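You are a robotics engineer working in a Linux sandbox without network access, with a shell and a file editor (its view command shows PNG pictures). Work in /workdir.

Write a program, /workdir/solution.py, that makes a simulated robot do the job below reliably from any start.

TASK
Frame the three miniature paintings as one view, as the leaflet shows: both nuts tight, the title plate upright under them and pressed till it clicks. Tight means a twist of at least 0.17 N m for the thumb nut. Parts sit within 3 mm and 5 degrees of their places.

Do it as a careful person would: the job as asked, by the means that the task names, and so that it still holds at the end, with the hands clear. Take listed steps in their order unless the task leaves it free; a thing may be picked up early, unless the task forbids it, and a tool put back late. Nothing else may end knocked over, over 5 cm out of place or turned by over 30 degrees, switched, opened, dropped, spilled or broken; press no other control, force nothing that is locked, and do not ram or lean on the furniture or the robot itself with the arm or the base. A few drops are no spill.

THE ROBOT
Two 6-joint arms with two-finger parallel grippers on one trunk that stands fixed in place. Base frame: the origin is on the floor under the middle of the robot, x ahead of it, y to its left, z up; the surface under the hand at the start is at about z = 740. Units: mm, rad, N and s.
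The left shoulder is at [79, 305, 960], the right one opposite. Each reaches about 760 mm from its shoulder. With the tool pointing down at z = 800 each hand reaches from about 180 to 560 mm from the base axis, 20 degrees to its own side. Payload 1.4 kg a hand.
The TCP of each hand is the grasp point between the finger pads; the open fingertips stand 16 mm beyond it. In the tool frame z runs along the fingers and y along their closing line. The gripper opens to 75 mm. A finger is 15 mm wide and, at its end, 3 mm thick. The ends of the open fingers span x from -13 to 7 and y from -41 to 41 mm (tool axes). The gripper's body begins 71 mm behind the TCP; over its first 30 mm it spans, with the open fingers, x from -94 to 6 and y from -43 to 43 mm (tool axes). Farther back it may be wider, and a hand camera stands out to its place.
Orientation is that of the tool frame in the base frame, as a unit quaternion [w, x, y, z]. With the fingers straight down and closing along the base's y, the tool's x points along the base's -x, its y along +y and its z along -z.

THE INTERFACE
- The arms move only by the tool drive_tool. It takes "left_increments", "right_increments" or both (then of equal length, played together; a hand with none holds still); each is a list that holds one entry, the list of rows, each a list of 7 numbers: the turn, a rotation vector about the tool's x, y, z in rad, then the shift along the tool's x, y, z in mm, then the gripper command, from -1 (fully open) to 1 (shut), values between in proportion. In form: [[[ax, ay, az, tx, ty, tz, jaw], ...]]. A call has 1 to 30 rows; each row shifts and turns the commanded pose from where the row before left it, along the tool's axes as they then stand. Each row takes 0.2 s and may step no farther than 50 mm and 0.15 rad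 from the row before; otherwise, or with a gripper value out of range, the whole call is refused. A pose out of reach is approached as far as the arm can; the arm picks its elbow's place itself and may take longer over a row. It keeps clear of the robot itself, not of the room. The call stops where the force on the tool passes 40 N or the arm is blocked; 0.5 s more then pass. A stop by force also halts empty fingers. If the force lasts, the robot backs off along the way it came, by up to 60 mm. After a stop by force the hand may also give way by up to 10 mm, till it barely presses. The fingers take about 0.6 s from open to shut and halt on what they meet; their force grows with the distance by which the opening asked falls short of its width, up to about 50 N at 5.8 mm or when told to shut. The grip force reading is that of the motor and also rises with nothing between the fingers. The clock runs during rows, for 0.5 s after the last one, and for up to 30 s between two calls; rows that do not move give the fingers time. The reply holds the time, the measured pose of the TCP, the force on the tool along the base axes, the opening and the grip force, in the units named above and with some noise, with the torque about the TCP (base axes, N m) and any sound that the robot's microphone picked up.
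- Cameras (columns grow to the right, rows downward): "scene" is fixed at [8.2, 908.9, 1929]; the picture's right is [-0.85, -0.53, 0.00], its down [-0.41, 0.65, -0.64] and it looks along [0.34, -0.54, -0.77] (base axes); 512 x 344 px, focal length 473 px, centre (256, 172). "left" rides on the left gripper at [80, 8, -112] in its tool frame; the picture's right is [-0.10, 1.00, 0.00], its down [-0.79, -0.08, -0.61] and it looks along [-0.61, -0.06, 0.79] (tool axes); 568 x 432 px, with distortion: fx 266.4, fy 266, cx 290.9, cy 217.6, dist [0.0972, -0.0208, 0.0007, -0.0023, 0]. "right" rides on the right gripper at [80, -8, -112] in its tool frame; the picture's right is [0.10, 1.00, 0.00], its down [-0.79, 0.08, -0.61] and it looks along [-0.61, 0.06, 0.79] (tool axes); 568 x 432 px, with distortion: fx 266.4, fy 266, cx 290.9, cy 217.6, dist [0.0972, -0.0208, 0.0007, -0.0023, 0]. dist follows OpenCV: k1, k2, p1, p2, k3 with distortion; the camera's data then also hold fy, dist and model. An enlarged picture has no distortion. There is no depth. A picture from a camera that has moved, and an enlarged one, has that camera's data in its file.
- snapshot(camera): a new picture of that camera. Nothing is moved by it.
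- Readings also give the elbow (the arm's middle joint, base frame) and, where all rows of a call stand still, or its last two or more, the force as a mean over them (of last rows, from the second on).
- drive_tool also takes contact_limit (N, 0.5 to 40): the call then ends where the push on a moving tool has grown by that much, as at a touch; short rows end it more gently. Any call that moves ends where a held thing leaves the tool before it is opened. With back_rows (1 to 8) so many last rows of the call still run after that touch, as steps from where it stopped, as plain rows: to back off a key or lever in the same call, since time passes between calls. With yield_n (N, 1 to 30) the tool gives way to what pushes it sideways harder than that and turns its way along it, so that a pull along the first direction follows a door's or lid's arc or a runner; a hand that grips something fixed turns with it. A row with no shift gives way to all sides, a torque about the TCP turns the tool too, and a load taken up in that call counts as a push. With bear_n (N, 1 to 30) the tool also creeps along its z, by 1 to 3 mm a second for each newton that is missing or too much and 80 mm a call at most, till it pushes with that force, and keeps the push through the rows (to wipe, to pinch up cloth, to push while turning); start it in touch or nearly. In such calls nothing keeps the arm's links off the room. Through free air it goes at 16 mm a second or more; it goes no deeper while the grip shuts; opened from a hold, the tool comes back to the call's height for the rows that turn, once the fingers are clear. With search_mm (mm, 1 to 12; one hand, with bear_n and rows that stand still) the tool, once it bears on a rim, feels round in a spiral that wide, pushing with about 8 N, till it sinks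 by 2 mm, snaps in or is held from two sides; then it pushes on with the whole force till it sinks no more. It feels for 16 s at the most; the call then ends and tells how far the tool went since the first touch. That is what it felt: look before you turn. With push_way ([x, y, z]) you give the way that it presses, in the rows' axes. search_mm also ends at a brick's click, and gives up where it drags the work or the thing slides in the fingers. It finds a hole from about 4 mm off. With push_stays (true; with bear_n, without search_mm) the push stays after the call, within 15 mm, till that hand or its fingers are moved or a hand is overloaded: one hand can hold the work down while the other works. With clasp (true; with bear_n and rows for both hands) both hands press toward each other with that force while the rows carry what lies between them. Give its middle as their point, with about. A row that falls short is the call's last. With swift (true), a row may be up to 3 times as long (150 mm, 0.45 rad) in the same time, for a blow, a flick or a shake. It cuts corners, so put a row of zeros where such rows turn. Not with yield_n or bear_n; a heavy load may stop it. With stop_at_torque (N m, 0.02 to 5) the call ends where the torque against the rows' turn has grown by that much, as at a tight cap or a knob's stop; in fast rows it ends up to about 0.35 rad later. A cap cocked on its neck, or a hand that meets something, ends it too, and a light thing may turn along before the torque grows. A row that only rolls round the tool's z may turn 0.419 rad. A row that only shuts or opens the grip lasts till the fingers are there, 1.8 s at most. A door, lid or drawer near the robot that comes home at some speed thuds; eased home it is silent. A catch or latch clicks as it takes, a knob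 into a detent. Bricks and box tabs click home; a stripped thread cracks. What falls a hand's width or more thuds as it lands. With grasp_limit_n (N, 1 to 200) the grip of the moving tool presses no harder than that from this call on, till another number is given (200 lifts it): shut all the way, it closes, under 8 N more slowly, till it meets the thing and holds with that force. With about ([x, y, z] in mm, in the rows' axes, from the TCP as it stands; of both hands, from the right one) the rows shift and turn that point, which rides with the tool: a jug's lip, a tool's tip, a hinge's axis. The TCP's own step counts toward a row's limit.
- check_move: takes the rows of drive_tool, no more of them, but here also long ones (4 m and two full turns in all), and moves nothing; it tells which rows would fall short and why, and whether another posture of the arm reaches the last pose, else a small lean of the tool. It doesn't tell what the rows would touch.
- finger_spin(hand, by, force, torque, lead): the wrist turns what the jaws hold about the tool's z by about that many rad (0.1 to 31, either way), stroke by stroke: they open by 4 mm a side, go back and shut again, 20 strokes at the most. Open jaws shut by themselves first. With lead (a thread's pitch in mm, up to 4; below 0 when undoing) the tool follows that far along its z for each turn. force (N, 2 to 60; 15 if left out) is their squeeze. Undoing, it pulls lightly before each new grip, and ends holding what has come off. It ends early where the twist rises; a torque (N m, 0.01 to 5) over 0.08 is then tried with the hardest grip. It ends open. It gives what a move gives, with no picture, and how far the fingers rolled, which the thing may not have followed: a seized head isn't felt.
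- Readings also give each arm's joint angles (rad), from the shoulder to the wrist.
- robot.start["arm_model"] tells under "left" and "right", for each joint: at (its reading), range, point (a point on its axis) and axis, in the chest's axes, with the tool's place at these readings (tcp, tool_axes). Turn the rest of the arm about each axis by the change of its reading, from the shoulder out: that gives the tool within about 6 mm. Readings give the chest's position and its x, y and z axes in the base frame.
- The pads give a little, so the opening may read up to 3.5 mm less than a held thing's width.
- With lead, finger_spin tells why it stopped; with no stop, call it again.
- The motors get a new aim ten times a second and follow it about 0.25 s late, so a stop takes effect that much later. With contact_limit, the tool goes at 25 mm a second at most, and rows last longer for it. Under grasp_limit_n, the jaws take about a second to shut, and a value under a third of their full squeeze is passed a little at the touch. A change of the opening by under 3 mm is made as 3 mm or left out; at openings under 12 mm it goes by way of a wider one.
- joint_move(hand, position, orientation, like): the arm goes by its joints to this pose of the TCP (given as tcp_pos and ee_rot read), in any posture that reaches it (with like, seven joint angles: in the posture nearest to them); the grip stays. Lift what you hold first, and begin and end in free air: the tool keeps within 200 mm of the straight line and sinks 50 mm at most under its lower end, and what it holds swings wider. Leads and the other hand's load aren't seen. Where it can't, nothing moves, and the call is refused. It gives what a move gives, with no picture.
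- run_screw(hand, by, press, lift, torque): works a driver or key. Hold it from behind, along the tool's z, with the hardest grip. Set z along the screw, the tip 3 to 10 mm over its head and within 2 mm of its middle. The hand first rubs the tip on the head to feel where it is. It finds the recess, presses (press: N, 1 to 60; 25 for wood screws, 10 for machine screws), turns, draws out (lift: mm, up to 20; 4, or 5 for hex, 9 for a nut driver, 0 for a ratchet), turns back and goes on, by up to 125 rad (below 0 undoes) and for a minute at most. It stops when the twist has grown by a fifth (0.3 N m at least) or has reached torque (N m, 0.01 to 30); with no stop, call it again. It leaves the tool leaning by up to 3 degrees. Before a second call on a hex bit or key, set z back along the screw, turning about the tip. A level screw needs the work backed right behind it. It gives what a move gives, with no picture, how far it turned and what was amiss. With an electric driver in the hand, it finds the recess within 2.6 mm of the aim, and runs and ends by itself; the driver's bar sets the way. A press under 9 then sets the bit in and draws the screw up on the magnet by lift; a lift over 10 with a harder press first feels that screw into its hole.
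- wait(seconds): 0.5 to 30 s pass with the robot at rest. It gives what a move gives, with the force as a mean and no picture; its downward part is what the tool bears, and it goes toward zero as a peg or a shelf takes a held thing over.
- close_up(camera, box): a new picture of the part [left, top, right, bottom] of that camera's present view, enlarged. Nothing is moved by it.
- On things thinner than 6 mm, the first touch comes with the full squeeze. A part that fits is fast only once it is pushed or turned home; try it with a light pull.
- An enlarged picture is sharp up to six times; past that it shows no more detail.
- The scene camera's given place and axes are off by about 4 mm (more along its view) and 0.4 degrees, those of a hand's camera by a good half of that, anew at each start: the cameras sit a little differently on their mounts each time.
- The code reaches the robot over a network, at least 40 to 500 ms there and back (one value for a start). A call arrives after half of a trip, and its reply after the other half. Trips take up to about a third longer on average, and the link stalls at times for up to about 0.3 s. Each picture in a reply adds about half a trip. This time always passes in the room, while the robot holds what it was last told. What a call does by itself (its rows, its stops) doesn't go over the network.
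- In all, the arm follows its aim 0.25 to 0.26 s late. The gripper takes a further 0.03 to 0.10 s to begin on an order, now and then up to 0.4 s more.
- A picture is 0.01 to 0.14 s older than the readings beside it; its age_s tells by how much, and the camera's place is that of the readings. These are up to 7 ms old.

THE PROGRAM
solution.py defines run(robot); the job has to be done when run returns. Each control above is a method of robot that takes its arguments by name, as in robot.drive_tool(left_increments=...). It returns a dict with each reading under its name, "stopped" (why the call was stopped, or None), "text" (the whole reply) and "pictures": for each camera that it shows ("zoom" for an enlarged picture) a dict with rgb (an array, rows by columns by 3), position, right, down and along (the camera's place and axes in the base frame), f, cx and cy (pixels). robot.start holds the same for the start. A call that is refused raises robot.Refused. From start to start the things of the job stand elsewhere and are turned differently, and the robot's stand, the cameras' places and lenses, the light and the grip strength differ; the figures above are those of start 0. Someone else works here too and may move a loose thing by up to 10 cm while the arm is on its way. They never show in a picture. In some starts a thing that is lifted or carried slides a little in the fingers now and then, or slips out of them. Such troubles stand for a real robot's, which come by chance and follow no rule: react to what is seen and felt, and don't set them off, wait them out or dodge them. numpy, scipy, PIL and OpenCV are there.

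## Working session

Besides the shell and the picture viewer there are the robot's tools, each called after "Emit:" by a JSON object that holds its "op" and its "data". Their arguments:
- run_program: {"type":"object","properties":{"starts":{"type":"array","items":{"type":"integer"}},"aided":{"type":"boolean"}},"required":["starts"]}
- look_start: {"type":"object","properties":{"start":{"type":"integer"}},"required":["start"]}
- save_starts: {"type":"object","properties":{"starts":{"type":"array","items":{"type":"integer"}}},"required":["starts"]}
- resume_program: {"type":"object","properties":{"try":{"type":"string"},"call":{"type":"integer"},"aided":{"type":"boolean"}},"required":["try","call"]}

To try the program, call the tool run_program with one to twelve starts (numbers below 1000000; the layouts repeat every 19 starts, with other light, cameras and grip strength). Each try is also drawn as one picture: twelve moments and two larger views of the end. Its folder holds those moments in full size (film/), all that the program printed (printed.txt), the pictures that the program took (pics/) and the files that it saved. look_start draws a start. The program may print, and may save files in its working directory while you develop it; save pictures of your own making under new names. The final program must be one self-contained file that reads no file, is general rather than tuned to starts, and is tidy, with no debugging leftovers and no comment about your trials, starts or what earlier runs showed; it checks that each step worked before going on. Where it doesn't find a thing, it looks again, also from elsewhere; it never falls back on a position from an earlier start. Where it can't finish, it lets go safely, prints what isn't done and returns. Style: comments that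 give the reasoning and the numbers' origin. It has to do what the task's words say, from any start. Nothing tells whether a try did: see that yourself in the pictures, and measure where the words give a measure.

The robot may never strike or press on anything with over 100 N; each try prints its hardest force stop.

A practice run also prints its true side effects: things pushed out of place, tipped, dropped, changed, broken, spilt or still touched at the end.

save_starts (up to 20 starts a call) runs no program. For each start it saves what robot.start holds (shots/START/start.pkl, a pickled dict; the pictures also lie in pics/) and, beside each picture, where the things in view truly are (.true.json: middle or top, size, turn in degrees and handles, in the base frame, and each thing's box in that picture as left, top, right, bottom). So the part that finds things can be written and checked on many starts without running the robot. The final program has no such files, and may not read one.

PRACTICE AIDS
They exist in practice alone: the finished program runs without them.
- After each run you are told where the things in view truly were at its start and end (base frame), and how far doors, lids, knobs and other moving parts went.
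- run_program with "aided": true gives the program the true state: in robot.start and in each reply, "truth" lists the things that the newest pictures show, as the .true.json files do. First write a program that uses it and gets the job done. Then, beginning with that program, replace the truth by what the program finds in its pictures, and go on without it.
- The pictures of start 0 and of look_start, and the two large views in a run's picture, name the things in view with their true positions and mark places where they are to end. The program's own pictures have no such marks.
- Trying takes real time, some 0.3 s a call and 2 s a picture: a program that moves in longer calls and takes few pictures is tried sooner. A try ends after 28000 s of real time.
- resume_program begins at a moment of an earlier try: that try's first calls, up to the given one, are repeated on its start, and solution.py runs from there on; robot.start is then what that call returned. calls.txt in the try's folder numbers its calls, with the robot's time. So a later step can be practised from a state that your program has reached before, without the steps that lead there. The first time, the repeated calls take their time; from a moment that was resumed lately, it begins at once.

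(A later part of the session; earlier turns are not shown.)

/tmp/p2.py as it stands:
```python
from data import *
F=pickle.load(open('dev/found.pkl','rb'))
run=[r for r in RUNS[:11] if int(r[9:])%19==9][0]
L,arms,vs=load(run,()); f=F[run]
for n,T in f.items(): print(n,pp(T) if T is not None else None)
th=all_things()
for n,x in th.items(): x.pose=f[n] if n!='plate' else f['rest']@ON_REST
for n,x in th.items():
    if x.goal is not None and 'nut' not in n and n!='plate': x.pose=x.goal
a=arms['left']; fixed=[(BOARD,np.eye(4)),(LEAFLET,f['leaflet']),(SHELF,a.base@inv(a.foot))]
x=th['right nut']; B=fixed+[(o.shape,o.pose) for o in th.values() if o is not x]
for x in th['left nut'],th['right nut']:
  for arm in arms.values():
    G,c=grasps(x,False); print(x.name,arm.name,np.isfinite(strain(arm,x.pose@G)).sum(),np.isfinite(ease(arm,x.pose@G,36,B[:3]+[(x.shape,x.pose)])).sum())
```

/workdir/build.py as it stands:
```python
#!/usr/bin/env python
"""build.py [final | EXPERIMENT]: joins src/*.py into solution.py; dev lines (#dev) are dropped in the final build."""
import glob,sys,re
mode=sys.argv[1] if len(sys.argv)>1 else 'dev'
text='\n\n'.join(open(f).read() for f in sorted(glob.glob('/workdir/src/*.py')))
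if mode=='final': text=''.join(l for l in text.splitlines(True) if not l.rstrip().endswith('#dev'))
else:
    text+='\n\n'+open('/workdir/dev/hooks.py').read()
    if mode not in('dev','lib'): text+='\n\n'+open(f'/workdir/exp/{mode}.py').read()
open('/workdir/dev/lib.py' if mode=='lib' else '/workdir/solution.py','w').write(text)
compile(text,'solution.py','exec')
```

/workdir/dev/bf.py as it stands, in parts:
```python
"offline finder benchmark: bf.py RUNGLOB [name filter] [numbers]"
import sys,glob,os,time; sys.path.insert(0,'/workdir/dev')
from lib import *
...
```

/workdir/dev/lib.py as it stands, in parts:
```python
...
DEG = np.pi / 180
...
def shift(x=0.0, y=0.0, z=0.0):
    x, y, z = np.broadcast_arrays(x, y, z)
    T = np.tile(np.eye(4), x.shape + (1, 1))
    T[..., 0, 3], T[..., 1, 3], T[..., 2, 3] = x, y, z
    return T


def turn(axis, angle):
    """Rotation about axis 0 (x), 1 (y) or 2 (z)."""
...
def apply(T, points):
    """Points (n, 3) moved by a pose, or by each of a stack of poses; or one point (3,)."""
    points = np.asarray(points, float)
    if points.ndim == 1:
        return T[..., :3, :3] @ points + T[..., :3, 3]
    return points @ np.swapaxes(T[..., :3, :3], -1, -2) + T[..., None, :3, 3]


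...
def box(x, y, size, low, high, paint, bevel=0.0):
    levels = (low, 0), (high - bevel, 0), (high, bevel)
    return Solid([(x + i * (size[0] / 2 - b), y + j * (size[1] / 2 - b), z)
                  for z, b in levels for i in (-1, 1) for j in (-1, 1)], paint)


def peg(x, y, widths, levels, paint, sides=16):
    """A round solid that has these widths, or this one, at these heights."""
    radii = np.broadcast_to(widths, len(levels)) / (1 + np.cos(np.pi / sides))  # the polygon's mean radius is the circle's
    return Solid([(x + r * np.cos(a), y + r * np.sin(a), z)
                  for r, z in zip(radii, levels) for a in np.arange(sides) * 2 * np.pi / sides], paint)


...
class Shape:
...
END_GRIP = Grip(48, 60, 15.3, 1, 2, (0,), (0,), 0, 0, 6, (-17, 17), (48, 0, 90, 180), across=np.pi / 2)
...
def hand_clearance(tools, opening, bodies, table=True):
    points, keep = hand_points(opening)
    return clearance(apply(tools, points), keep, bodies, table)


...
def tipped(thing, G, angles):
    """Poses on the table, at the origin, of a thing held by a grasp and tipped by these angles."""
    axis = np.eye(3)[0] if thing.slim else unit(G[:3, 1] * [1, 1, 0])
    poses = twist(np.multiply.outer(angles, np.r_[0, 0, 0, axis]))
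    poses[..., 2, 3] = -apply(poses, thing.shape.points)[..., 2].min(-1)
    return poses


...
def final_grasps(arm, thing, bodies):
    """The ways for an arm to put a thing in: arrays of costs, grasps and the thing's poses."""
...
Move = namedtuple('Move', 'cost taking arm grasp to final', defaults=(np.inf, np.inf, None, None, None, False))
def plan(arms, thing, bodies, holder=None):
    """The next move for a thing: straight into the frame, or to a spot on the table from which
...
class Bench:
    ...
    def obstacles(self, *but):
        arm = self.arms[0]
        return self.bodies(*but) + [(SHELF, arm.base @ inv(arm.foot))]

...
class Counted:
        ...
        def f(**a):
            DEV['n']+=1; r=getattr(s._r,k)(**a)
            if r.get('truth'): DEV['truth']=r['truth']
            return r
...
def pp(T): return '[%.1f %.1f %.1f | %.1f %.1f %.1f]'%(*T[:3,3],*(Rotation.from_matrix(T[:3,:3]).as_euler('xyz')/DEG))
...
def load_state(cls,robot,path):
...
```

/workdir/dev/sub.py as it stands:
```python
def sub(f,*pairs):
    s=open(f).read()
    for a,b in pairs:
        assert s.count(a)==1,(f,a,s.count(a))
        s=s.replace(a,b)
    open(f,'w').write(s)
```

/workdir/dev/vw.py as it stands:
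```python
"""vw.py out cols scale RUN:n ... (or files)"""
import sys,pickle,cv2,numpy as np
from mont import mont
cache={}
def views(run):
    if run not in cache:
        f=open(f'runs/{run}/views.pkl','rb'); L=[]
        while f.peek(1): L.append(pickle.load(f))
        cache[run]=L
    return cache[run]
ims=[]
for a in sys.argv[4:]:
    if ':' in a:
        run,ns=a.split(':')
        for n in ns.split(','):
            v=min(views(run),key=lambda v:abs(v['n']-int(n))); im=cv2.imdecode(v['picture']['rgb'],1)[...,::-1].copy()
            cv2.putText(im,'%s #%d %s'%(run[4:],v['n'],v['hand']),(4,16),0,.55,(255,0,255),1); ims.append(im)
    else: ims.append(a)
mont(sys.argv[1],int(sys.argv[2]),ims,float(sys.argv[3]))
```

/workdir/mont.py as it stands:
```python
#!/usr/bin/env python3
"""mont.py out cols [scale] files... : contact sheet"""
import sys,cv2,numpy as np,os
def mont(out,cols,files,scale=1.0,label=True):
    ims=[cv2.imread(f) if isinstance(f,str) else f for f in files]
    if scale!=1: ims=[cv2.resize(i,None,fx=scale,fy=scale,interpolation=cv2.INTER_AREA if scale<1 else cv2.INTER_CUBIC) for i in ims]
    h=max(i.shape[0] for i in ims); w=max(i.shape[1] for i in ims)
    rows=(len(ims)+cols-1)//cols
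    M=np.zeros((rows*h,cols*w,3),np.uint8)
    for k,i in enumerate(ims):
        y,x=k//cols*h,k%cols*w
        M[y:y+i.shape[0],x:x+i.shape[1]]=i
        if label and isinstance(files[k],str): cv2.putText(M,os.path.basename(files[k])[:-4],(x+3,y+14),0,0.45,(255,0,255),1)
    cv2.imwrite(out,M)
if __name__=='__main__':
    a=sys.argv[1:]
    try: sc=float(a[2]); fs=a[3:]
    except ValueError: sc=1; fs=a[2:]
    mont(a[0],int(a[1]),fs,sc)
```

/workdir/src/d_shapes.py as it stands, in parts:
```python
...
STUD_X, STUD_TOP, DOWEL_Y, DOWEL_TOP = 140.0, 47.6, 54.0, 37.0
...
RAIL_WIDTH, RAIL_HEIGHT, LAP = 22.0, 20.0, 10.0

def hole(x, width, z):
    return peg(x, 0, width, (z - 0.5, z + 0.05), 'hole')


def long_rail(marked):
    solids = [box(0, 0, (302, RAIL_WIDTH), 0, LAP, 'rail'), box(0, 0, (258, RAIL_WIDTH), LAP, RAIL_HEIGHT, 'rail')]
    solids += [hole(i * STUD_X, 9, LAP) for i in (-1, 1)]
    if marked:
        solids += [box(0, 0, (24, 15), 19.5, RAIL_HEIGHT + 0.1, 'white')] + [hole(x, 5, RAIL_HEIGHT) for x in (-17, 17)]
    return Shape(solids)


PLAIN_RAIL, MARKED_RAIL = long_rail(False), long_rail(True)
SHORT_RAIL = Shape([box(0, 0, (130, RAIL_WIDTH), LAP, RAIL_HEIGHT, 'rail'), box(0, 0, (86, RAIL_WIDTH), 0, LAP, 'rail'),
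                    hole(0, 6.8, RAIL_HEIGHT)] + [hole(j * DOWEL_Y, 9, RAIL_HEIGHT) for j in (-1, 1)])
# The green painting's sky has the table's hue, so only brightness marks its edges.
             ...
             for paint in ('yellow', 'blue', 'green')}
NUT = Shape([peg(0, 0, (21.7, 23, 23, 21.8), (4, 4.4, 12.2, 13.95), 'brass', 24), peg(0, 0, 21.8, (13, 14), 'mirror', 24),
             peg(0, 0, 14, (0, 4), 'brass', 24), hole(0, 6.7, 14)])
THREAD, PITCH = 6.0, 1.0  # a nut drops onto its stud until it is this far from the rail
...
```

```bash
cd /workdir; export OMP_NUM_THREADS=1 OPENBLAS_NUM_THREADS=1; mkdir -p bak/src_034; cp src/*.py bak/src_034/; cat > /tmp/e.py <<'E'
import sys; sys.path.insert(0,'/workdir/dev')
from sub import sub
sub('/workdir/src/d_shapes.py',
("""def hole(x, width, z):
    return peg(x, 0, width, (z - 0.5, z + 0.05), 'hole')
""","""def hole(x, width, *levels):
    \"\"\"The mouths of a hole: in a top face at the first level, and in an underside at the second.\"\"\"
    return [peg(x, 0, width, (z - 0.5 * k, z + 0.05 * k), 'hole') for z, k in zip(levels, (1, -1))]
"""),
("""    solids += [hole(i * STUD_X, 9, LAP) for i in (-1, 1)]
""","""    solids += hole(-STUD_X, 9, LAP, 0) + hole(STUD_X, 9, LAP, 0)
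"""),
(""" + [hole(x, 5, RAIL_HEIGHT) for x in (-17, 17)]""",""" + hole(-17, 5, RAIL_HEIGHT) + hole(17, 5, RAIL_HEIGHT)"""),
("""box(0, 0, (86, RAIL_WIDTH), 0, LAP, 'rail'),
                    hole(0, 6.8, RAIL_HEIGHT)] + [hole(j * DOWEL_Y, 9, RAIL_HEIGHT) for j in (-1, 1)])""",
"""box(0, 0, (86, RAIL_WIDTH), 0, LAP, 'rail')] +
                   hole(0, 6.8, RAIL_HEIGHT, 0) + hole(-DOWEL_Y, 9, RAIL_HEIGHT, LAP) + hole(DOWEL_Y, 9, RAIL_HEIGHT, LAP))"""),
("""NUT = Shape([peg(0, 0, (21.7, 23, 23, 21.8), (4, 4.4, 12.2, 13.95), 'brass', 24), peg(0, 0, 21.8, (13, 14), 'mirror', 24),
             peg(0, 0, 14, (0, 4), 'brass', 24), hole(0, 6.7, 14)])""",
"""NUT = Shape([peg(0, 0, (21.7, 23, 23, 21.8), (4, 4.4, 12.2, 13.95), 'brass', 24), peg(0, 0, 14, (0.04, 4), 'brass', 24)] +
            [peg(0, 0, width, levels, 'mirror', 24) for width, levels in ((21.8, (13, 14)), (21.6, (3.95, 5)), (13.9, (0, 1)))] +
            hole(0, 6.7, 14, 0))"""))
E
./py /tmp/e.py && ./build.py lib && ./py dev/bf.py '034_start100' nut 55,77,108,143
```

```text
034_start100 55 left nut 0.62 0 tilt 0 z 1 TRUE [ 0.  1. -1.] yaw 165.0 tilt 0 | 19.4(0) 19.3(0) 9.2(180) 7.8(44) 7.2(44) 7.2(44) 4s
034_start100 77 left nut 0.49 0 tilt 180 z 16 TRUE [ 0.  2. -2.] yaw 133.0 tilt 180 | 15.4(180) 15.0(0) 15.0(180) 14.7(0) 8.6(90) 7.9(44) 4s
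034_start100 108 left nut 0.54 0 tilt 0 z 1 TRUE [ 2.  0. -1.] yaw -128.0 tilt 0 | 16.6(0) 16.1(1) 8.2(88) 7.7(44) 7.6(90) 7.4(89) 4s
034_start100 143 left nut 0.66 0 tilt 1 z -0 TRUE [0. 1. 0.] yaw -115.0 tilt 0 | 21.4(1) 21.3(1) 12.0(44) 11.9(44) 11.6(44) 11.4(44) 5s
```

View /tmp/m.png

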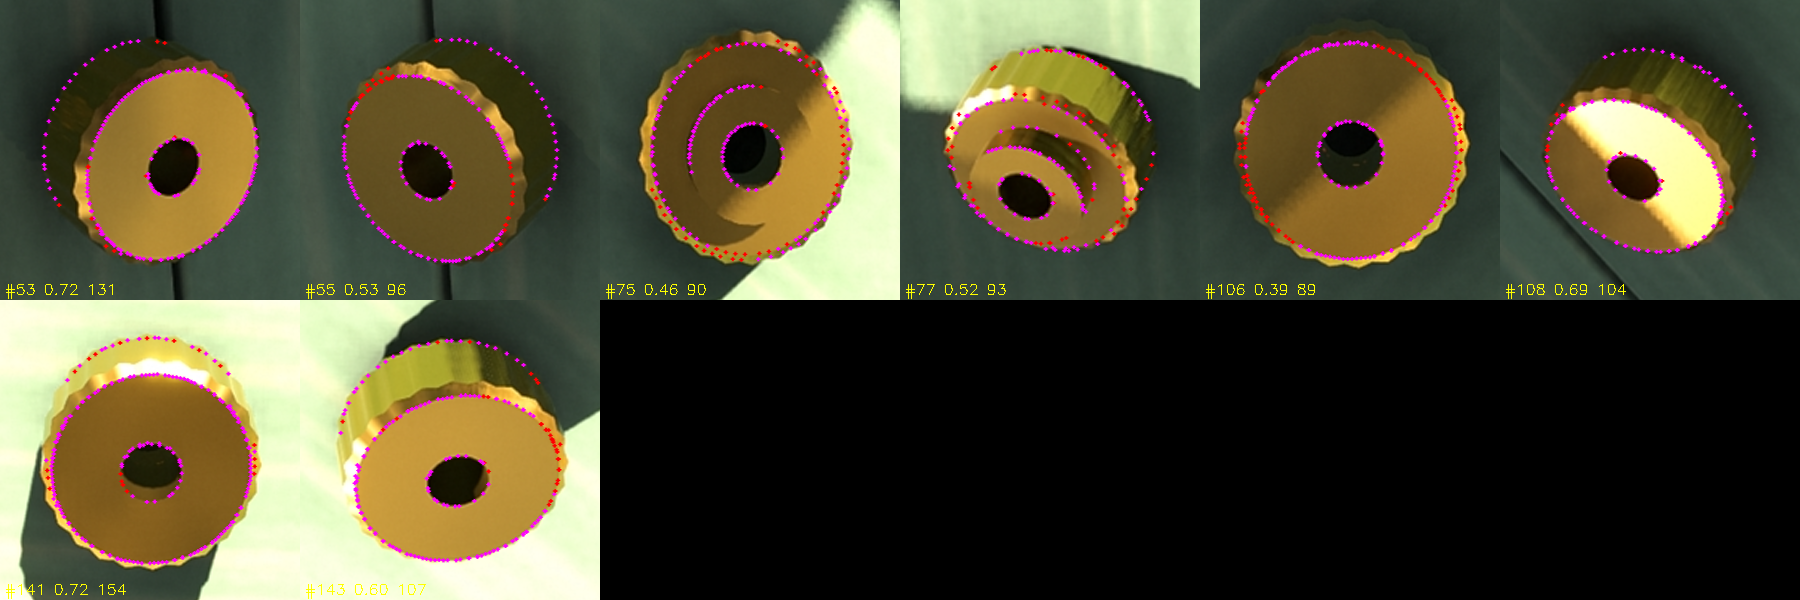

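```bash
cd /workdir; for s in 101 102 103; do grep -n "LIE\|likely\|DROP\|RESULT\|RECOVERED\|PLAN\|held\|gripped\|SETBACK" runs/034_start$s/log.txt | cut -c1-170; done
```

```text
56: 138 #42 PLAN plate ('right', True, '0.0', '[-1.0 0.0 31.3 | 180.0 0.0 -0.0]', '[0.0 -54.0 18.8 | 0.0 0.0 0.0]')
63: 169 #49 gripped plate 13.9 [ 0.13 -0.12  0.15]
64: 174 #51 held 0.84 50 0 [-0.8 0.5 -2.6 | -0.1 -1.6 0.1]
67: 192 #53 DROP plate 0 thing [-92.2 -141.1 41.2 | -0.0 -4.2 -127.3]
68: 196 #55 RESULT plate 0 ok
72: 211 #61 likely 0.72 [-94.1 -138.0 0.0 | 0.0 0.0 74.5]
77: 231 #65 LIE plate 0.85 [-98.2 -140.8 -5.1 | -3.1 -16.5 -115.4] tilt 17 TRUE [1. 1. 1.] yaw -115.0 tilt 15 16.6(1.00,17) 16.5(1.00,18) 16.4(1.00,18) 16.0(1.00,16) 15.6
78: 231 #65 likely 0.50 [-109.1 -143.0 0.0 | 0.0 0.0 29.8]
79: 231 #65 likely 0.35 [-104.1 -125.5 0.0 | 0.0 0.0 178.8]
81: 231 #65 PLAN plate ('left', True, '0.6', '[-0.0 -2.5 32.8 | -180.0 20.0 -90.0]', '[0.0 -54.0 18.8 | 0.0 0.0 0.0]')
88: 260 #72 gripped plate 46.7 [ 2.85 -0.78 -0.77]
89: 265 #74 held 0.81 104 0 [0.0 5.8 -4.9 | 1.9 0.6 -0.8]
92: 285 #76 DROP plate 2 board [-92.5 0.6 61.1 | -82.6 -0.0 89.1]
93: 288 #78 RESULT plate 2 ok
96: 300 #83 likely 0.72 [-124.1 2.6 0.0 | 0.0 0.0 89.4]
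99: 323 #87 LIE plate 0.77 [-127.2 0.7 32.7 | -179.6 0.0 -93.6] tilt 180 TRUE [-1. -1.  2.] yaw 86.0 tilt 180 16.1(1.08,179) 16.1(1.08,179) 15.0(1.00,178) 15.0(1.00,179) 
100: 323 #87 likely 0.34 [-139.1 -2.4 0.0 | 0.0 0.0 149.0]
101: 323 #87 likely 0.30 [-139.1 -17.4 0.0 | 0.0 0.0 37.2]
102: 323 #87 PLAN plate ('right', False, '7.1', '[-0.0 -5.8 3.7 | 0.0 -40.4 -90.0]', '[120.0 -165.0 10.4 | -99.0 0.0 -80.0]')
112: 361 #98 gripped plate 46.7 [-0.52  1.38 -1.1 ]
113: 365 #100 held 0.63 102 0 [-0.3 3.2 1.1 | 0.7 -0.1 -0.0]
117: 387 #108 likely 0.56 [135.4 -162.6 0.0 | 0.0 0.0 89.4]
120: 398 #112 LIE plate 0.54 [118.0 -164.7 5.3 | 88.5 0.2 99.5] tilt 88 TRUE [0. 0. 1.] yaw 100.0 tilt 90 15.0(1.15,90) 14.7(1.15,91) 13.6(1.15,90) 13.1(1.15,89) 9.9(1.15
121: 398 #112 likely 0.25 [122.9 -142.6 0.0 | 0.0 0.0 134.1]
126: 409 #116 LIE plate 0.54 [118.3 -164.7 6.5 | 90.9 -0.2 98.7] tilt 91 TRUE [-0.  0.  1.] yaw 100.0 tilt 90 13.9(1.15,90) 11.2(1.15,90) 10.3(1.15,90) 9.9(1.15,90) 8.6(1
127: 409 #116 likely 0.21 [120.4 -160.1 0.0 | 0.0 0.0 44.7]
131: 421 #120 LIE plate 0.08 [113.2 -131.5 7.4 | 90.0 0.0 16.2] tilt 90 TRUE [ 16. -16.  -0.] yaw 100.0 tilt 90 1.9(1.15,90) 1.7(1.15,48) 1.6(1.15,90) 1.6(1.15,48) 1.4(1.
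133: 426 #122 likely 0.45 [132.9 -162.6 0.0 | 0.0 0.0 96.8]
134: 426 #122 likely 0.20 [145.4 -157.6 0.0 | 0.0 0.0 141.5]
135: 427 #122 PLAN plate ('right', False, '6.8', '[0.0 8.8 25.2 | 180.0 48.5 90.0]', '[90.0 -165.0 -9.9 | 3.0 -0.0 -80.0]')
143: 450 #131 gripped plate 46.7 [0.74 6.1  0.57]
144: 456 #133 held 0.59 88 0 [-0.8 -1.6 -1.6 | 1.6 1.3 0.5]
148: 493 #142 likely 0.92 [93.6 -163.2 0.0 | 0.0 0.0 96.8]
155: 503 #146 LIE plate 0.86 [93.7 -162.0 -12.0 | -1.2 -0.0 -80.9] tilt 1 TRUE [0. 1. 2.] yaw -81.0 tilt 0 20.9(1.15,1) 20.8(1.15,1) 20.8(1.15,0) 20.8(1.15,0) 18.7(1.15,1
156: 503 #146 likely 0.36 [106.1 -160.7 0.0 | 0.0 0.0 149.0]
157: 503 #146 likely 0.36 [81.1 -165.7 0.0 | 0.0 0.0 44.7]
159: 503 #146 PLAN plate ('right', True, '0.4', '[0.0 1.0 31.3 | -180.0 0.0 -90.0]', '[0.0 -54.0 18.8 | 0.0 0.0 0.0]')
164: 511 #151 gripped plate 46.9 [-0.57  0.16  0.11]
165: 515 #153 held 0.89 112 0 [0.0 -4.4 2.1 | -7.0 -0.1 -0.0]
167: 523 #155 held 0.96 120 0 [0.0 1.1 -3.4 | -0.1 -0.1 0.0]
170: 525 #156 RECOVERED plate TRUE [ 3.   4.  31.2] yaw -91.0 tilt 11
174: 543 #164 likely 0.83 [122.5 -161.9 0.0 | 0.0 0.0 96.8]
177: 551 #168 LIE plate 0.75 [121.8 -159.0 18.6 | 179.5 -0.3 100.2] tilt 179 TRUE [-1.  1.  1.] yaw -79.0 tilt 180 17.3(1.15,179) 17.2(1.15,180) 17.2(1.15,179) 17.1(1.15,
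178: 551 #168 likely 0.34 [107.5 -146.9 0.0 | 0.0 0.0 149.0]
179: 551 #168 likely 0.33 [110.0 -164.4 0.0 | 0.0 0.0 44.7]
180: 551 #168 RESULT plate take ok
54: 134 #42 PLAN left rail ('right', True, '0.7', '[15.5 0.0 21.5 | 180.0 20.0 180.0]', '[-140.0 0.0 14.8 | 0.0 0.0 90.0]')
62: 170 #51 gripped left rail 21.1 [ 0.3  -0.63 -2.61]
63: 175 #53 held 0.70 141 0 [3.4 -0.3 -3.3 | 0.1 -0.7 -0.1]
66: 191 #55 DROP left rail 1 board [82.7 -4.1 63.9 | -52.8 0.0 178.3]
67: 195 #57 RESULT left rail 1 ok
70: 203 #62 likely 0.99 [77.6 5.7 0.0 | 0.0 0.0 154.3]
73: 225 #66 LIE left rail 0.63 [83.4 -12.2 20.5 | -2.1 -0.4 -27.4] tilt 2 TRUE [ 1. -0.  3.] yaw 153.0 tilt 0 19.4(1.08,1) 19.3(1.08,1) 19.0(1.08,1) 19.0(1.08,1) 18.2(1.0
74: 225 #66 likely 0.36 [67.6 -14.3 0.0 | 0.0 0.0 0.0]
75: 225 #66 likely 0.34 [120.1 -39.3 0.0 | 0.0 0.0 123.4]
77: 226 #66 PLAN left rail ('right', True, '0.2', '[17.9 -0.0 20.6 | 180.0 5.0 -0.0]', '[-140.0 0.0 14.8 | 0.0 0.0 -90.0]')
83: 255 #73 gripped left rail 21.4 [ 0.49 -0.81  0.63]
84: 260 #75 held 0.61 92 0 [-1.5 0.2 -1.6 | 0.5 1.1 0.0]
87: 290 #78 DROP left rail 2 table [125.6 -198.8 65.2 | 70.4 0.0 86.2]
88: 294 #80 RESULT left rail 2 ok
91: 308 #86 likely 0.69 [137.9 -191.4 0.0 | 0.0 0.0 74.0]
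94: 324 #90 LIE left rail 0.13 [108.7 -207.8 0.1 | 0.0 0.0 -103.9] tilt 0 TRUE [ -8. -56.  -0.] yaw -97.0 tilt 0 4.4(1.15,0) 4.4(1.15,0) 4.2(1.15,180) 4.0(1.15,180) 3.7(1
95: 324 #90 likely 0.24 [120.4 -173.9 0.0 | 0.0 0.0 104.9]
98: 353 #94 LIE left rail 0.17 [103.2 -158.1 -3.4 | 6.0 -1.9 92.0] tilt 6 TRUE [  -3. -106.    3.] yaw -97.0 tilt 0 5.1(1.00,6) 5.0(1.00,5) 4.9(1.00,5) 4.8(1.00,5) 4.7(1.
99: 353 #94 likely 0.23 [105.4 -226.4 0.0 | 0.0 0.0 49.4]
102: 377 #98 LIE left rail 0.06 [111.3 -211.8 0.1 | 0.0 -0.0 56.9] tilt 0 TRUE [-10. -52.  -0.] yaw -97.0 tilt 0 2.1(1.15,0) 1.9(1.15,0) 1.6(1.15,0) 1.5(1.15,0) 1.3(1.15,
104: 381 #100 likely 0.53 [100.4 -258.9 0.0 | 0.0 0.0 86.4]
107: 391 #104 LIE left rail 0.56 [99.3 -264.3 -1.4 | -0.1 -0.3 83.3] tilt 0 TRUE [2. 0. 1.] yaw -97.0 tilt 0 21.3(1.15,0) 21.2(1.15,0) 21.0(1.15,0) 20.9(1.15,0) 11.0(1.15
108: 391 #104 likely 0.22 [122.9 -258.9 0.0 | 0.0 0.0 117.2]
109: 391 #104 likely 0.20 [77.9 -258.9 0.0 | 0.0 0.0 55.5]
111: 392 #104 PLAN left rail ('right', False, '3.1', '[38.4 0.0 20.6 | 180.0 -20.0 180.0]', '[210.0 -190.0 0.0 | 0.0 0.0 -40.0]')
116: 403 #110 gripped left rail 21.4 [-0.08 -0.01  0.44]
117: 407 #112 held 0.62 97 0 [2.1 -0.1 -7.5 | 0.0 -7.8 0.1]
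120: 433 #118 PLAN left rail ('right', True, '0.1', '[0.8 -0.0 21.0 | 180.0 10.0 -0.0]', '[-140.0 0.0 14.8 | 0.0 0.0 -90.0]')
125: 454 #125 gripped left rail 21.8 [-0.26  0.98 -0.47]
126: 461 #127 held 0.67 114 0 [-0.5 0.5 -0.6 | 0.5 0.5 -0.6]
128: 476 #129 held 0.68 115 0 [-1.4 0.5 -1.7 | 0.3 1.4 -0.7]
131: 479 #130 RECOVERED left rail TRUE [ 2.   1.  53.2] yaw 0.0 tilt 1
136: 509 #139 likely 0.77 [-176.3 -213.1 0.0 | 0.0 0.0 160.4]
139: 520 #143 LIE left rail 0.65 [-177.6 -215.4 -1.2 | 0.2 0.3 -20.1] tilt 0 TRUE [-0. -1.  1.] yaw 160.0 tilt 0 22.1(1.15,0) 22.1(1.15,0) 22.0(1.15,0) 21.9(1.15,0) 13.4(
140: 520 #143 likely 0.27 [-166.3 -193.1 0.0 | 0.0 0.0 12.3]
141: 520 #143 likely 0.25 [-208.8 -225.6 0.0 | 0.0 0.0 12.3]
143: 520 #143 RESULT left rail take ok
56: 136 #42 PLAN plain rail ('left', False, '7.5', '[-1.0 -2.8 21.0 | -164.0 0.0 -0.0]', '[-300.0 -65.0 0.0 | 0.0 0.0 -40.0]')
61: 163 #48 gripped plain rail 21.4 [0.25 0.67 2.17]
62: 168 #50 held 0.80 67 0 [0.7 0.3 2.2 | 0.0 -2.4 -0.2]
65: 189 #56 PLAN plain rail ('right', True, '2.5', '[90.7 -0.0 20.9 | 180.0 40.0 -0.0]', '[0.0 54.1 15.4 | 3.0 0.0 0.0]')
73: 212 #65 gripped plain rail 21.4 [-0.59  0.34  0.6 ]
74: 216 #67 held 0.66 105 0 [-2.6 0.8 0.1 | 0.1 0.9 -0.8]
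77: 239 #70 DROP plain rail 1 board [-83.9 10.3 60.6 | 69.9 -0.0 -71.9]
78: 243 #72 RESULT plain rail 1 ok
82: 258 #78 likely 0.77 [-46.1 45.5 0.0 | 0.0 0.0 156.7]
85: 280 #82 LIE plain rail 0.49 [-61.2 41.7 27.6 | 89.5 -3.3 -27.8] tilt 89 TRUE [-2.  0.  3.] yaw 152.0 tilt 83 15.8(1.08,89) 15.3(1.08,84) 15.2(1.00,84) 15.2(1.00,84) 1
86: 280 #82 likely 0.34 [-43.6 8.0 0.0 | 0.0 0.0 175.3]
90: 324 #87 LIE plain rail 0.18 [-45.5 8.2 71.6 | 173.1 -3.6 0.7] tilt 172 TRUE [-23.  26. -31.] yaw 152.0 tilt 83 5.2(1.00,175) 4.3(1.00,13) 4.3(1.00,173) 4.1(1.08,180) 
91: 324 #87 likely 0.34 [16.4 -7.0 0.0 | 0.0 0.0 143.4]
94: 357 #91 LIE plain rail 0.42 [-5.5 -0.7 43.5 | 169.5 -4.4 -29.0] tilt 169 TRUE [-62.  36.  -3.] yaw 152.0 tilt 83 9.5(1.00,166) 8.1(1.00,163) 5.4(1.00,53) 4.8(1.00,178
97: 376 #94 likely 0.86 [-36.1 23.0 0.0 | 0.0 0.0 154.1]
98: 376 #94 likely 0.34 [-43.6 0.5 0.0 | 0.0 0.0 167.3]
99: 376 #94 likely 0.27 [-26.1 48.0 0.0 | 0.0 0.0 167.3]
100: 378 #94 PLAN plain rail ('right', False, '8.0', '[35.5 10.5 9.6 | 90.0 0.0 -38.3]', '[-240.0 -140.0 7.4 | 42.0 0.0 -40.0]')
106: 393 #101 gripped plain rail 19.4 [-0.27 -1.06  0.18]
107: 397 #103 held 0.84 100 0 [4.1 1.5 0.3 | 1.0 -0.2 0.3]
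113: 421 #114 likely 0.79 [-256.0 -149.2 0.0 | 0.0 0.0 140.8]
116: 435 #118 LIE plain rail 0.70 [-246.4 -147.1 11.4 | 90.0 -0.3 -40.4] tilt 90 TRUE [-0.  1. -0.] yaw 140.0 tilt 90 20.4(1.15,90) 20.3(1.15,90) 17.2(1.15,90) 16.8(1.15,
117: 435 #118 likely 0.22 [-326.0 -61.7 0.0 | 0.0 0.0 127.5]
118: 435 #118 likely 0.22 [-148.5 -171.7 0.0 | 0.0 0.0 167.3]
119: 437 #118 PLAN plain rail ('left', False, '6.7', '[1.9 11.9 9.6 | -90.0 0.0 174.7]', '[-240.0 -115.0 6.0 | 33.0 -0.0 140.0]')
125: 462 #126 gripped plain rail 19.4 [ 0.52 -0.77  0.22]
126: 468 #128 held 0.81 63 0 [-0.0 -1.8 -0.4 | -0.1 0.2 -0.4]
131: 507 #139 likely 0.86 [-239.2 -115.1 0.0 | 0.0 0.0 138.1]
134: 516 #143 LIE plain rail 0.62 [-241.5 -114.7 -0.0 | -0.1 -0.4 138.9] tilt 0 TRUE [0. 1. 0.] yaw -41.0 tilt 0 20.2(1.15,0) 20.2(1.15,0) 20.2(1.15,0) 20.0(1.15,0) 16.2(
135: 516 #143 likely 0.26 [-119.2 -190.1 0.0 | 0.0 0.0 151.4]
136: 516 #143 likely 0.21 [-369.2 -30.1 0.0 | 0.0 0.0 151.4]
138: 517 #143 PLAN plain rail ('right', True, '2.5', '[-90.7 0.0 20.9 | 180.0 40.0 180.0]', '[0.0 54.1 15.4 | -3.0 0.0 180.0]')
145: 534 #151 gripped plain rail 21.4 [1.34 0.2  0.76]
146: 537 #153 held 0.67 106 0 [3.2 -0.0 -3.0 | 0.1 0.3 -0.5]
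148: 543 #155 held 0.56 88 0 [3.3 0.0 -3.0 | 0.0 0.3 -0.5]
154: 553 #160 held 0.56 91 0 [3.1 -0.1 -2.7 | -0.0 0.2 -0.5]
160: 562 #165 held 0.55 89 0 [3.0 -0.0 -2.6 | -0.0 0.2 -0.5]
166: 570 #170 held 0.56 91 0 [3.0 0.0 -2.6 | -0.0 0.2 -0.5]
176: 593 #180 held 0.55 70 0 [3.0 0.0 -2.8 | -0.1 0.4 -0.5]
186: 603 #186 RESULT plain rail put ok
189: 603 #186 PLAN blue painting ('right', True, '1.2', '[16.4 0.0 20.6 | 180.0 -20.0 180.0]', '[0.0 0.0 14.8 | 0.0 0.0 0.0]')
194: 613 #192 gripped blue painting 49.3 [-0.27  0.26 -0.56]
195: 617 #194 held 0.69 83 0 [0.7 0.7 -0.2 | -0.3 0.4 -0.3]
198: 627 #196 DROP blue painting 0 table [171.7 -167.3 67.2 | -0.1 24.9 -12.3]
199: 629 #198 RESULT blue painting 0 ok
202: 635 #203 likely 0.83 [161.8 -167.6 0.0 | 0.0 0.0 0.0]
205: 642 #207 LIE blue painting 0.70 [156.5 -163.0 -1.0 | 0.3 -0.2 2.9] tilt 0 TRUE [-1.  1.  1.] yaw 3.0 tilt 0 19.7(1.15,0) 19.7(1.15,0) 19.6(1.15,0) 19.5(1.15,0)
206: 642 #207 likely 0.19 [104.3 -165.1 0.0 | 0.0 0.0 178.8]
208: 643 #207 PLAN blue painting ('right', True, '0.8', '[16.1 -0.0 21.5 | 180.0 30.0 -0.0]', '[0.0 0.0 14.8 | 0.0 0.0 0.0]')
213: 652 #213 gripped blue painting 49.0 [ 0.73 -0.04 -1.47]
214: 655 #215 held 0.70 106 0 [-0.2 -0.6 -1.8 | -0.0 0.2 -0.1]
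216: 661 #217 held 0.73 113 0 [-0.4 -0.6 -1.8 | -0.1 0.4 -0.1]
219: 662 #218 RECOVERED blue painting TRUE [ 1.   3.  36.2] yaw -90.0 tilt 0
223: 678 #226 likely 0.84 [94.3 -170.3 0.0 | 0.0 0.0 0.0]
226: 685 #230 LIE blue painting 0.73 [91.9 -165.2 0.8 | 0.1 0.0 0.3] tilt 0 TRUE [-2.  1. -1.] yaw 0.0 tilt 0 20.8(1.15,0) 20.6(1.15,0) 20.5(1.15,0) 20.4(1.15,0)
228: 685 #230 RESULT blue painting take ok
```

```bash
cd /workdir; ls runs/034_start101/fits | grep held; ./py dev/vw.py /tmp/m.png 3 1 runs/034_start101/fits/074_held_plate.jpg runs/034_start101/fits/100_held_plate.jpg runs/034_start101/fits/133_held_plate.jpg runs/034_start101/fits/153_held_plate.jpg runs/034_start101/fits/155_held_plate.jpg; sed -n 159,180p runs/034_start101/log.txt | cut -c1-200
```

```text
051_held_plate.jpg
074_held_plate.jpg
100_held_plate.jpg
133_held_plate.jpg
153_held_plate.jpg
155_held_plate.jpg
 503 #146 PLAN plate ('right', True, '0.4', '[0.0 1.0 31.3 | -180.0 0.0 -90.0]', '[0.0 -54.0 18.8 | 0.0 0.0 0.0]')
 503 #146 route 0 0 10.7
 507 #148 look plate 0.65 100 [-3.2 -1.3 0.3 | -3.2 0.3 0.2]
 507 #148 title 0.83 0.26
 508 #149 arrive [-0.39  1.7   1.57] 1.7
 511 #151 gripped plate 46.9 [-0.57  0.16  0.11]
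 515 #153 held 0.89 112 0 [0.0 -4.4 2.1 | -7.0 -0.1 -0.0]
 515 #153 route 0 0 28.0
 523 #155 held 0.96 120 0 [0.0 1.1 -3.4 | -0.1 -0.1 0.0]
 525 #156 board 0.57 382 [0.9 0.9 1.2 | 0.0 -0.0 -0.0] [382, 382]
 525 #156 to goal [2.6 8.6 27.5 | 7.0 0.3 -0.4]
 525 #156 RECOVERED plate TRUE [ 3.   4.  31.2] yaw -91.0 tilt 11
 525 #156 route 0 0 19.6
 534 #158 arrive [ 0.43  0.45 -0.1 ] 0.6
 539 #162 route 0 0 24.1
 543 #164 likely 0.83 [122.5 -161.9 0.0 | 0.0 0.0 96.8]
 543 #164 route 0 0 8.5
 546 #166 route 0 0 3.7
 551 #168 LIE plate 0.75 [121.8 -159.0 18.6 | 179.5 -0.3 100.2] tilt 179 TRUE [-1.  1.  1.] yaw -79.0 tilt 180 17.3(1.15,179) 17.2(1.15,180) 17.2(1.15,179) 17.1(1.15,180) 11.4(1.15,0)
 551 #168 likely 0.34 [107.5 -146.9 0.0 | 0.0 0.0 149.0]
 551 #168 likely 0.33 [110.0 -164.4 0.0 | 0.0 0.0 44.7]
 551 #168 RESULT plate take ok
```

View /tmp/m.png

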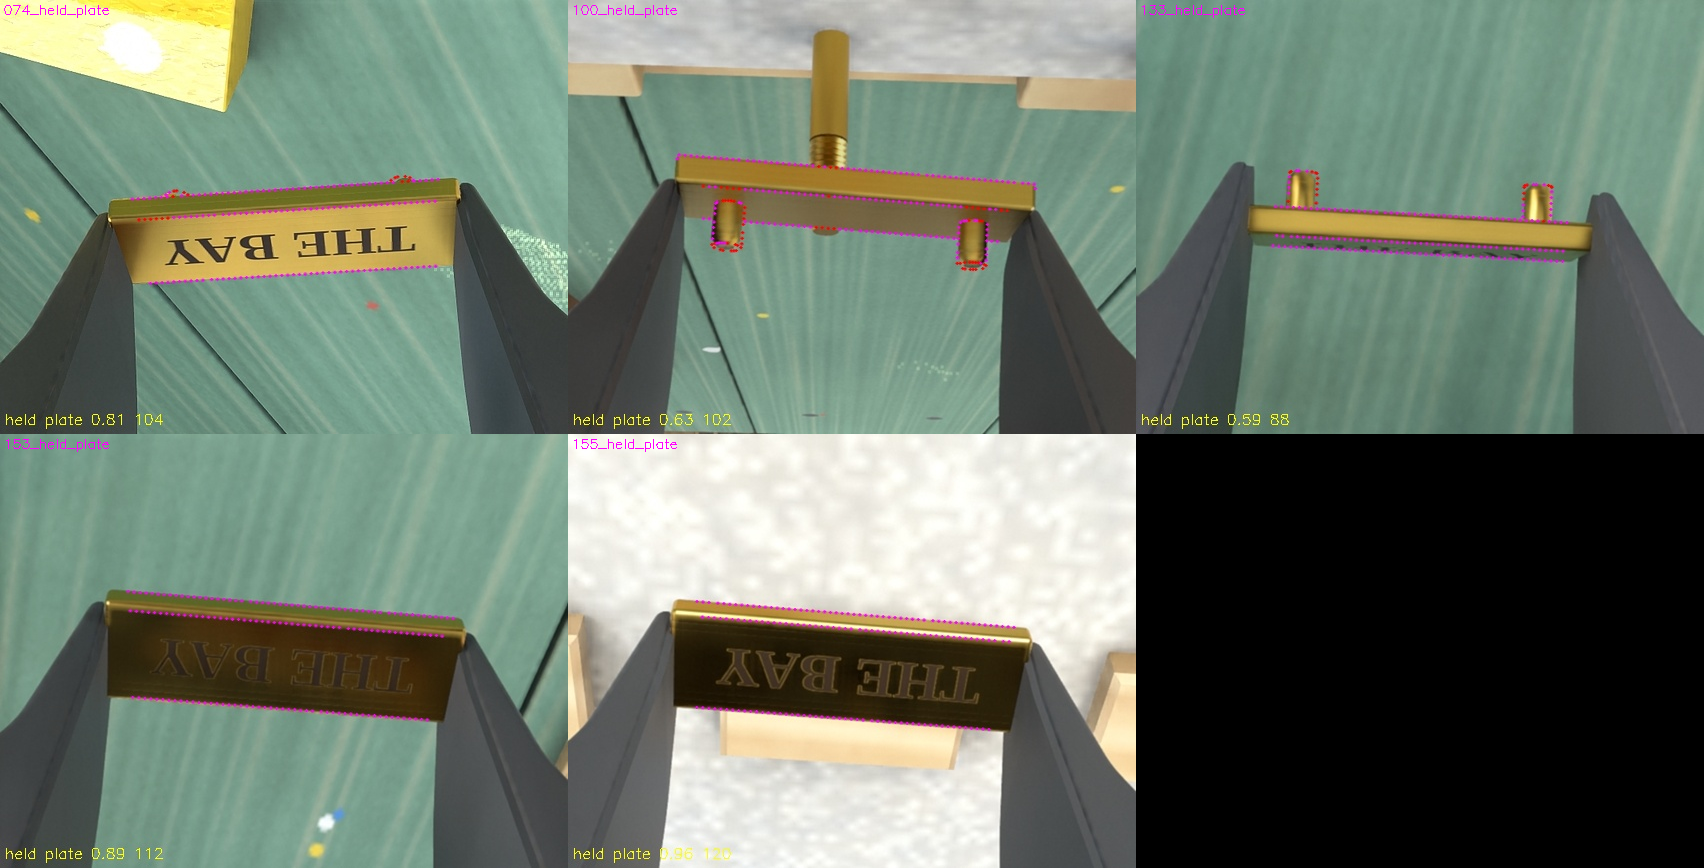

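```bash
cd /workdir; export OMP_NUM_THREADS=1 OPENBLAS_NUM_THREADS=1; cat dev/p3.py; ls runs/034_start101/state; cat > /tmp/t.py <<'E'
import sys,glob; sys.path.insert(0,'/workdir/dev')
from lib import *
import lib,os
os.chdir('/tmp')
class R: start=None
b=load_state(Job,R(),sorted(glob.glob('/workdir/runs/034_start101/state/*plate.pkl'))[1]); os.chdir('/workdir')
t=b.things['plate']; t.grip,t.size=END_GRIP,(48,14); t.failures=[]
for a in b.arms: a.load=None
old=lib.stage
def st(thing,first,last,bodies,best):
    r=old(thing,first,last,bodies,Move()); print('  stage',len(first),len(last),'%.1f'%min([f[0] for f in first]),'%.1f'%min([f[0] for f in last]+[99]),'%.1f'%r.cost,r.arm and pp(r.to)); return r if r.cost<best.cost else best
lib.stage=st
for roll in 88.5,-88.5,180,48,-48:
    T=shift(118,-164.7)@turn(2,99.5*DEG)@turn(0,roll*DEG); T[2,3]-=apply(T,t.shape.points)[:,2].min(); t.pose=T
    m=plan(b.arms,t,b.obstacles(t)); print(roll,m.arm.name,m.final,'%.1f'%m.cost,pp(m.grasp),pp(m.to),'lean %.0f'%(np.arcsin((T@m.grasp)[2,0])/DEG))
E
./py /tmp/t.py
```

```text
"""offline righting plans"""
from p2 import *
def fall(x,T):
    a=tilt(T)/DEG
    edges={0:(45,135),44:(41,120),48:(75,105)}[x.grip.lays[0] if x.grip is END_GRIP else 44 if x.shape is NUT else 0]
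    to=(x.grip.lays[0] if a<edges[0] else 90 if a<edges[1] else 180)*DEG
    ax=unit(np.cross(UP,T[:3,2])); R=twist(np.r_[0,0,0,ax*(to-tilt(T))]); out=shift(*T[:3,3])@R@shift(*-T[:3,3])@T
    return shift(z=-apply(out,x.shape.points)[:,2].min())@out
rng=np.random.default_rng(int(sys.argv[1]))
for s in map(int,sys.argv[2:]):
    arms,th,fixed=setup(s)
    for n in ORDER:
        x=th[n]
        if n=='plate': x.shape,x.grip,x.size=PLATE,END_GRIP,(48,14)
        B=fixed+[(o.shape,o.pose) for o in th.values() if o is not x]
        for lay in x.grip.lays[n!='plate':] if n[:5] in('plain','left ','plate') else ():
            for k in range(200):
                T=shift(rng.uniform(-350,350),rng.uniform(-220,60))@turn(2,rng.uniform(0,6.3))@turn(0,lay*DEG)
                T=shift(z=-apply(T,x.shape.points)[:,2].min())@T
                if clearance(apply(T,skin(x.shape))[None],0,B,False)[0]>10: break
            x.pose=T; q='%d %-10s %3d (%4.0f %4.0f %4.0f): '%(s,n,lay,*T[:2,3],heading(T)/DEG); t=time.time()
            for i in range(5):
                m=plan(arms,x,B)
                if m.arm is None: q+='NONE'; break
                w=x.pose@m.grasp; q+='%s%.1f/%.1f lean%.0f'%(m.arm.name[0],m.cost,m.taking,np.arcsin(-w[2,0])/DEG*-1)
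                if m.final: q+=' FINAL'; break
                q+=' to %.0f(%.0f,%.0f) > '%(tilt(m.to)/DEG,*m.to[:2,3]); x.pose=levelled(fall(x,m.to))
            print(q,'%.0fs'%(time.time()-t),flush=True)
        x.pose=x.goal
042_survey.pkl
055_plate.pkl
078_plate.pkl
168_plate.pkl
169_end.pkl
  stage 38 7 3.9 0.1 6.6 [90.0 -165.0 -9.9 | 3.0 -0.0 -80.0]
  stage 38 0 0.0 99.0 12.6 [120.0 -165.0 -5.2 | 48.0 0.0 120.0]
88.5 right False 6.6 [0.0 8.8 25.2 | 180.0 48.5 90.0] [90.0 -165.0 -9.9 | 3.0 -0.0 -80.0] lean 40
  stage 38 7 0.0 0.1 2.7 [120.0 -165.0 -5.2 | -48.0 0.0 100.0]
  stage 38 0 3.9 99.0 20.5 [120.0 -165.0 -9.9 | -3.0 0.0 -40.0]
-88.5 right False 2.7 [-0.0 -12.0 19.1 | 180.0 88.5 -90.0] [120.0 -165.0 -5.2 | -48.0 0.0 100.0] lean 0
  stage 38 7 3.4 0.1 6.1 [120.0 -165.0 8.4 | -93.0 0.0 100.0]
  stage 38 0 3.4 99.0 19.4 [120.0 -165.0 8.4 | 93.0 0.0 140.0]
180 right False 6.1 [-0.0 -7.2 5.2 | -0.0 40.0 90.0] [120.0 -165.0 8.4 | -93.0 0.0 100.0] lean 40
  stage 38 7 0.9 0.1 3.5 [90.0 -165.0 -7.7 | -30.0 0.0 -80.0]
  stage 38 0 0.0 99.0 12.7 [120.0 -165.0 -5.2 | 48.0 0.0 40.0]
48 right True 0.4 [0.0 1.0 31.3 | -180.0 0.0 -90.0] [0.0 -54.0 18.8 | 0.0 0.0 0.0] lean -48
  stage 37 7 0.0 0.1 2.7 [120.0 -165.0 -5.2 | -48.0 0.0 120.0]
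  stage 37 0 0.9 99.0 14.3 [60.0 -165.0 -7.7 | 30.0 0.0 100.0]
-48 right True 0.2 [-0.0 -0.8 32.3 | -180.0 10.0 -90.0] [0.0 -54.0 18.8 | 0.0 0.0 0.0] lean 38
```

```bash
cd /workdir; export OMP_NUM_THREADS=1 OPENBLAS_NUM_THREADS=1; cat >> /tmp/t.py <<'E'
for a in b.arms:
    c,G,goals=final_grasps(a,t,b.obstacles(t))
    for k in np.argsort(c):
        if np.isfinite(c[k]): print(a.name,'%.2f'%c[k],pp(G[k]),[round(float(hand_clearance(shift(z=3)@tipped(t,G[k],w)@G[k],60,())),1) for w in (-48*DEG,48*DEG)])
E
./py /tmp/t.py | tail -n +16
```

```text
left 0.33 [-0.0 -2.5 32.8 | -180.0 20.0 -90.0] [4.3, -53.2]
left 0.40 [-0.0 -3.3 32.8 | -180.0 25.0 -90.0] [4.7, -66.6]
left 0.52 [-0.0 -1.6 32.6 | -180.0 15.0 -90.0] [3.9, -39.4]
left 0.56 [-0.0 -4.1 32.8 | -180.0 30.0 -90.0] [5.1, -79.6]
left 0.76 [-0.0 -4.9 32.5 | -180.0 35.0 -90.0] [5.6, -92.0]
left 1.91 [-0.0 -0.8 32.3 | -180.0 10.0 -90.0] [3.5, -25.3]
right 0.03 [0.0 0.1 31.9 | -180.0 5.0 -90.0] [-2.9, -11.0]
right 0.06 [0.0 1.0 31.3 | -180.0 0.0 -90.0] [-13.5, 1.7]
right 0.06 [-0.0 -0.8 32.3 | -180.0 10.0 -90.0] [3.5, -25.3]
right 0.14 [-0.0 -1.6 32.6 | -180.0 15.0 -90.0] [3.9, -39.4]
right 0.25 [-0.0 -2.5 32.8 | -180.0 20.0 -90.0] [4.3, -53.2]
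right 0.33 [0.0 1.9 31.6 | -180.0 -5.0 -90.0] [-23.4, 2.8]
right 0.39 [-0.0 -3.3 32.8 | -180.0 25.0 -90.0] [4.7, -66.6]
right 0.56 [-0.0 -4.1 32.8 | -180.0 30.0 -90.0] [5.1, -79.6]
right 0.76 [-0.0 -4.9 32.5 | -180.0 35.0 -90.0] [5.6, -92.0]
right 2.21 [0.0 2.7 31.9 | -180.0 -10.0 -90.0] [-33.5, 3.1]
```

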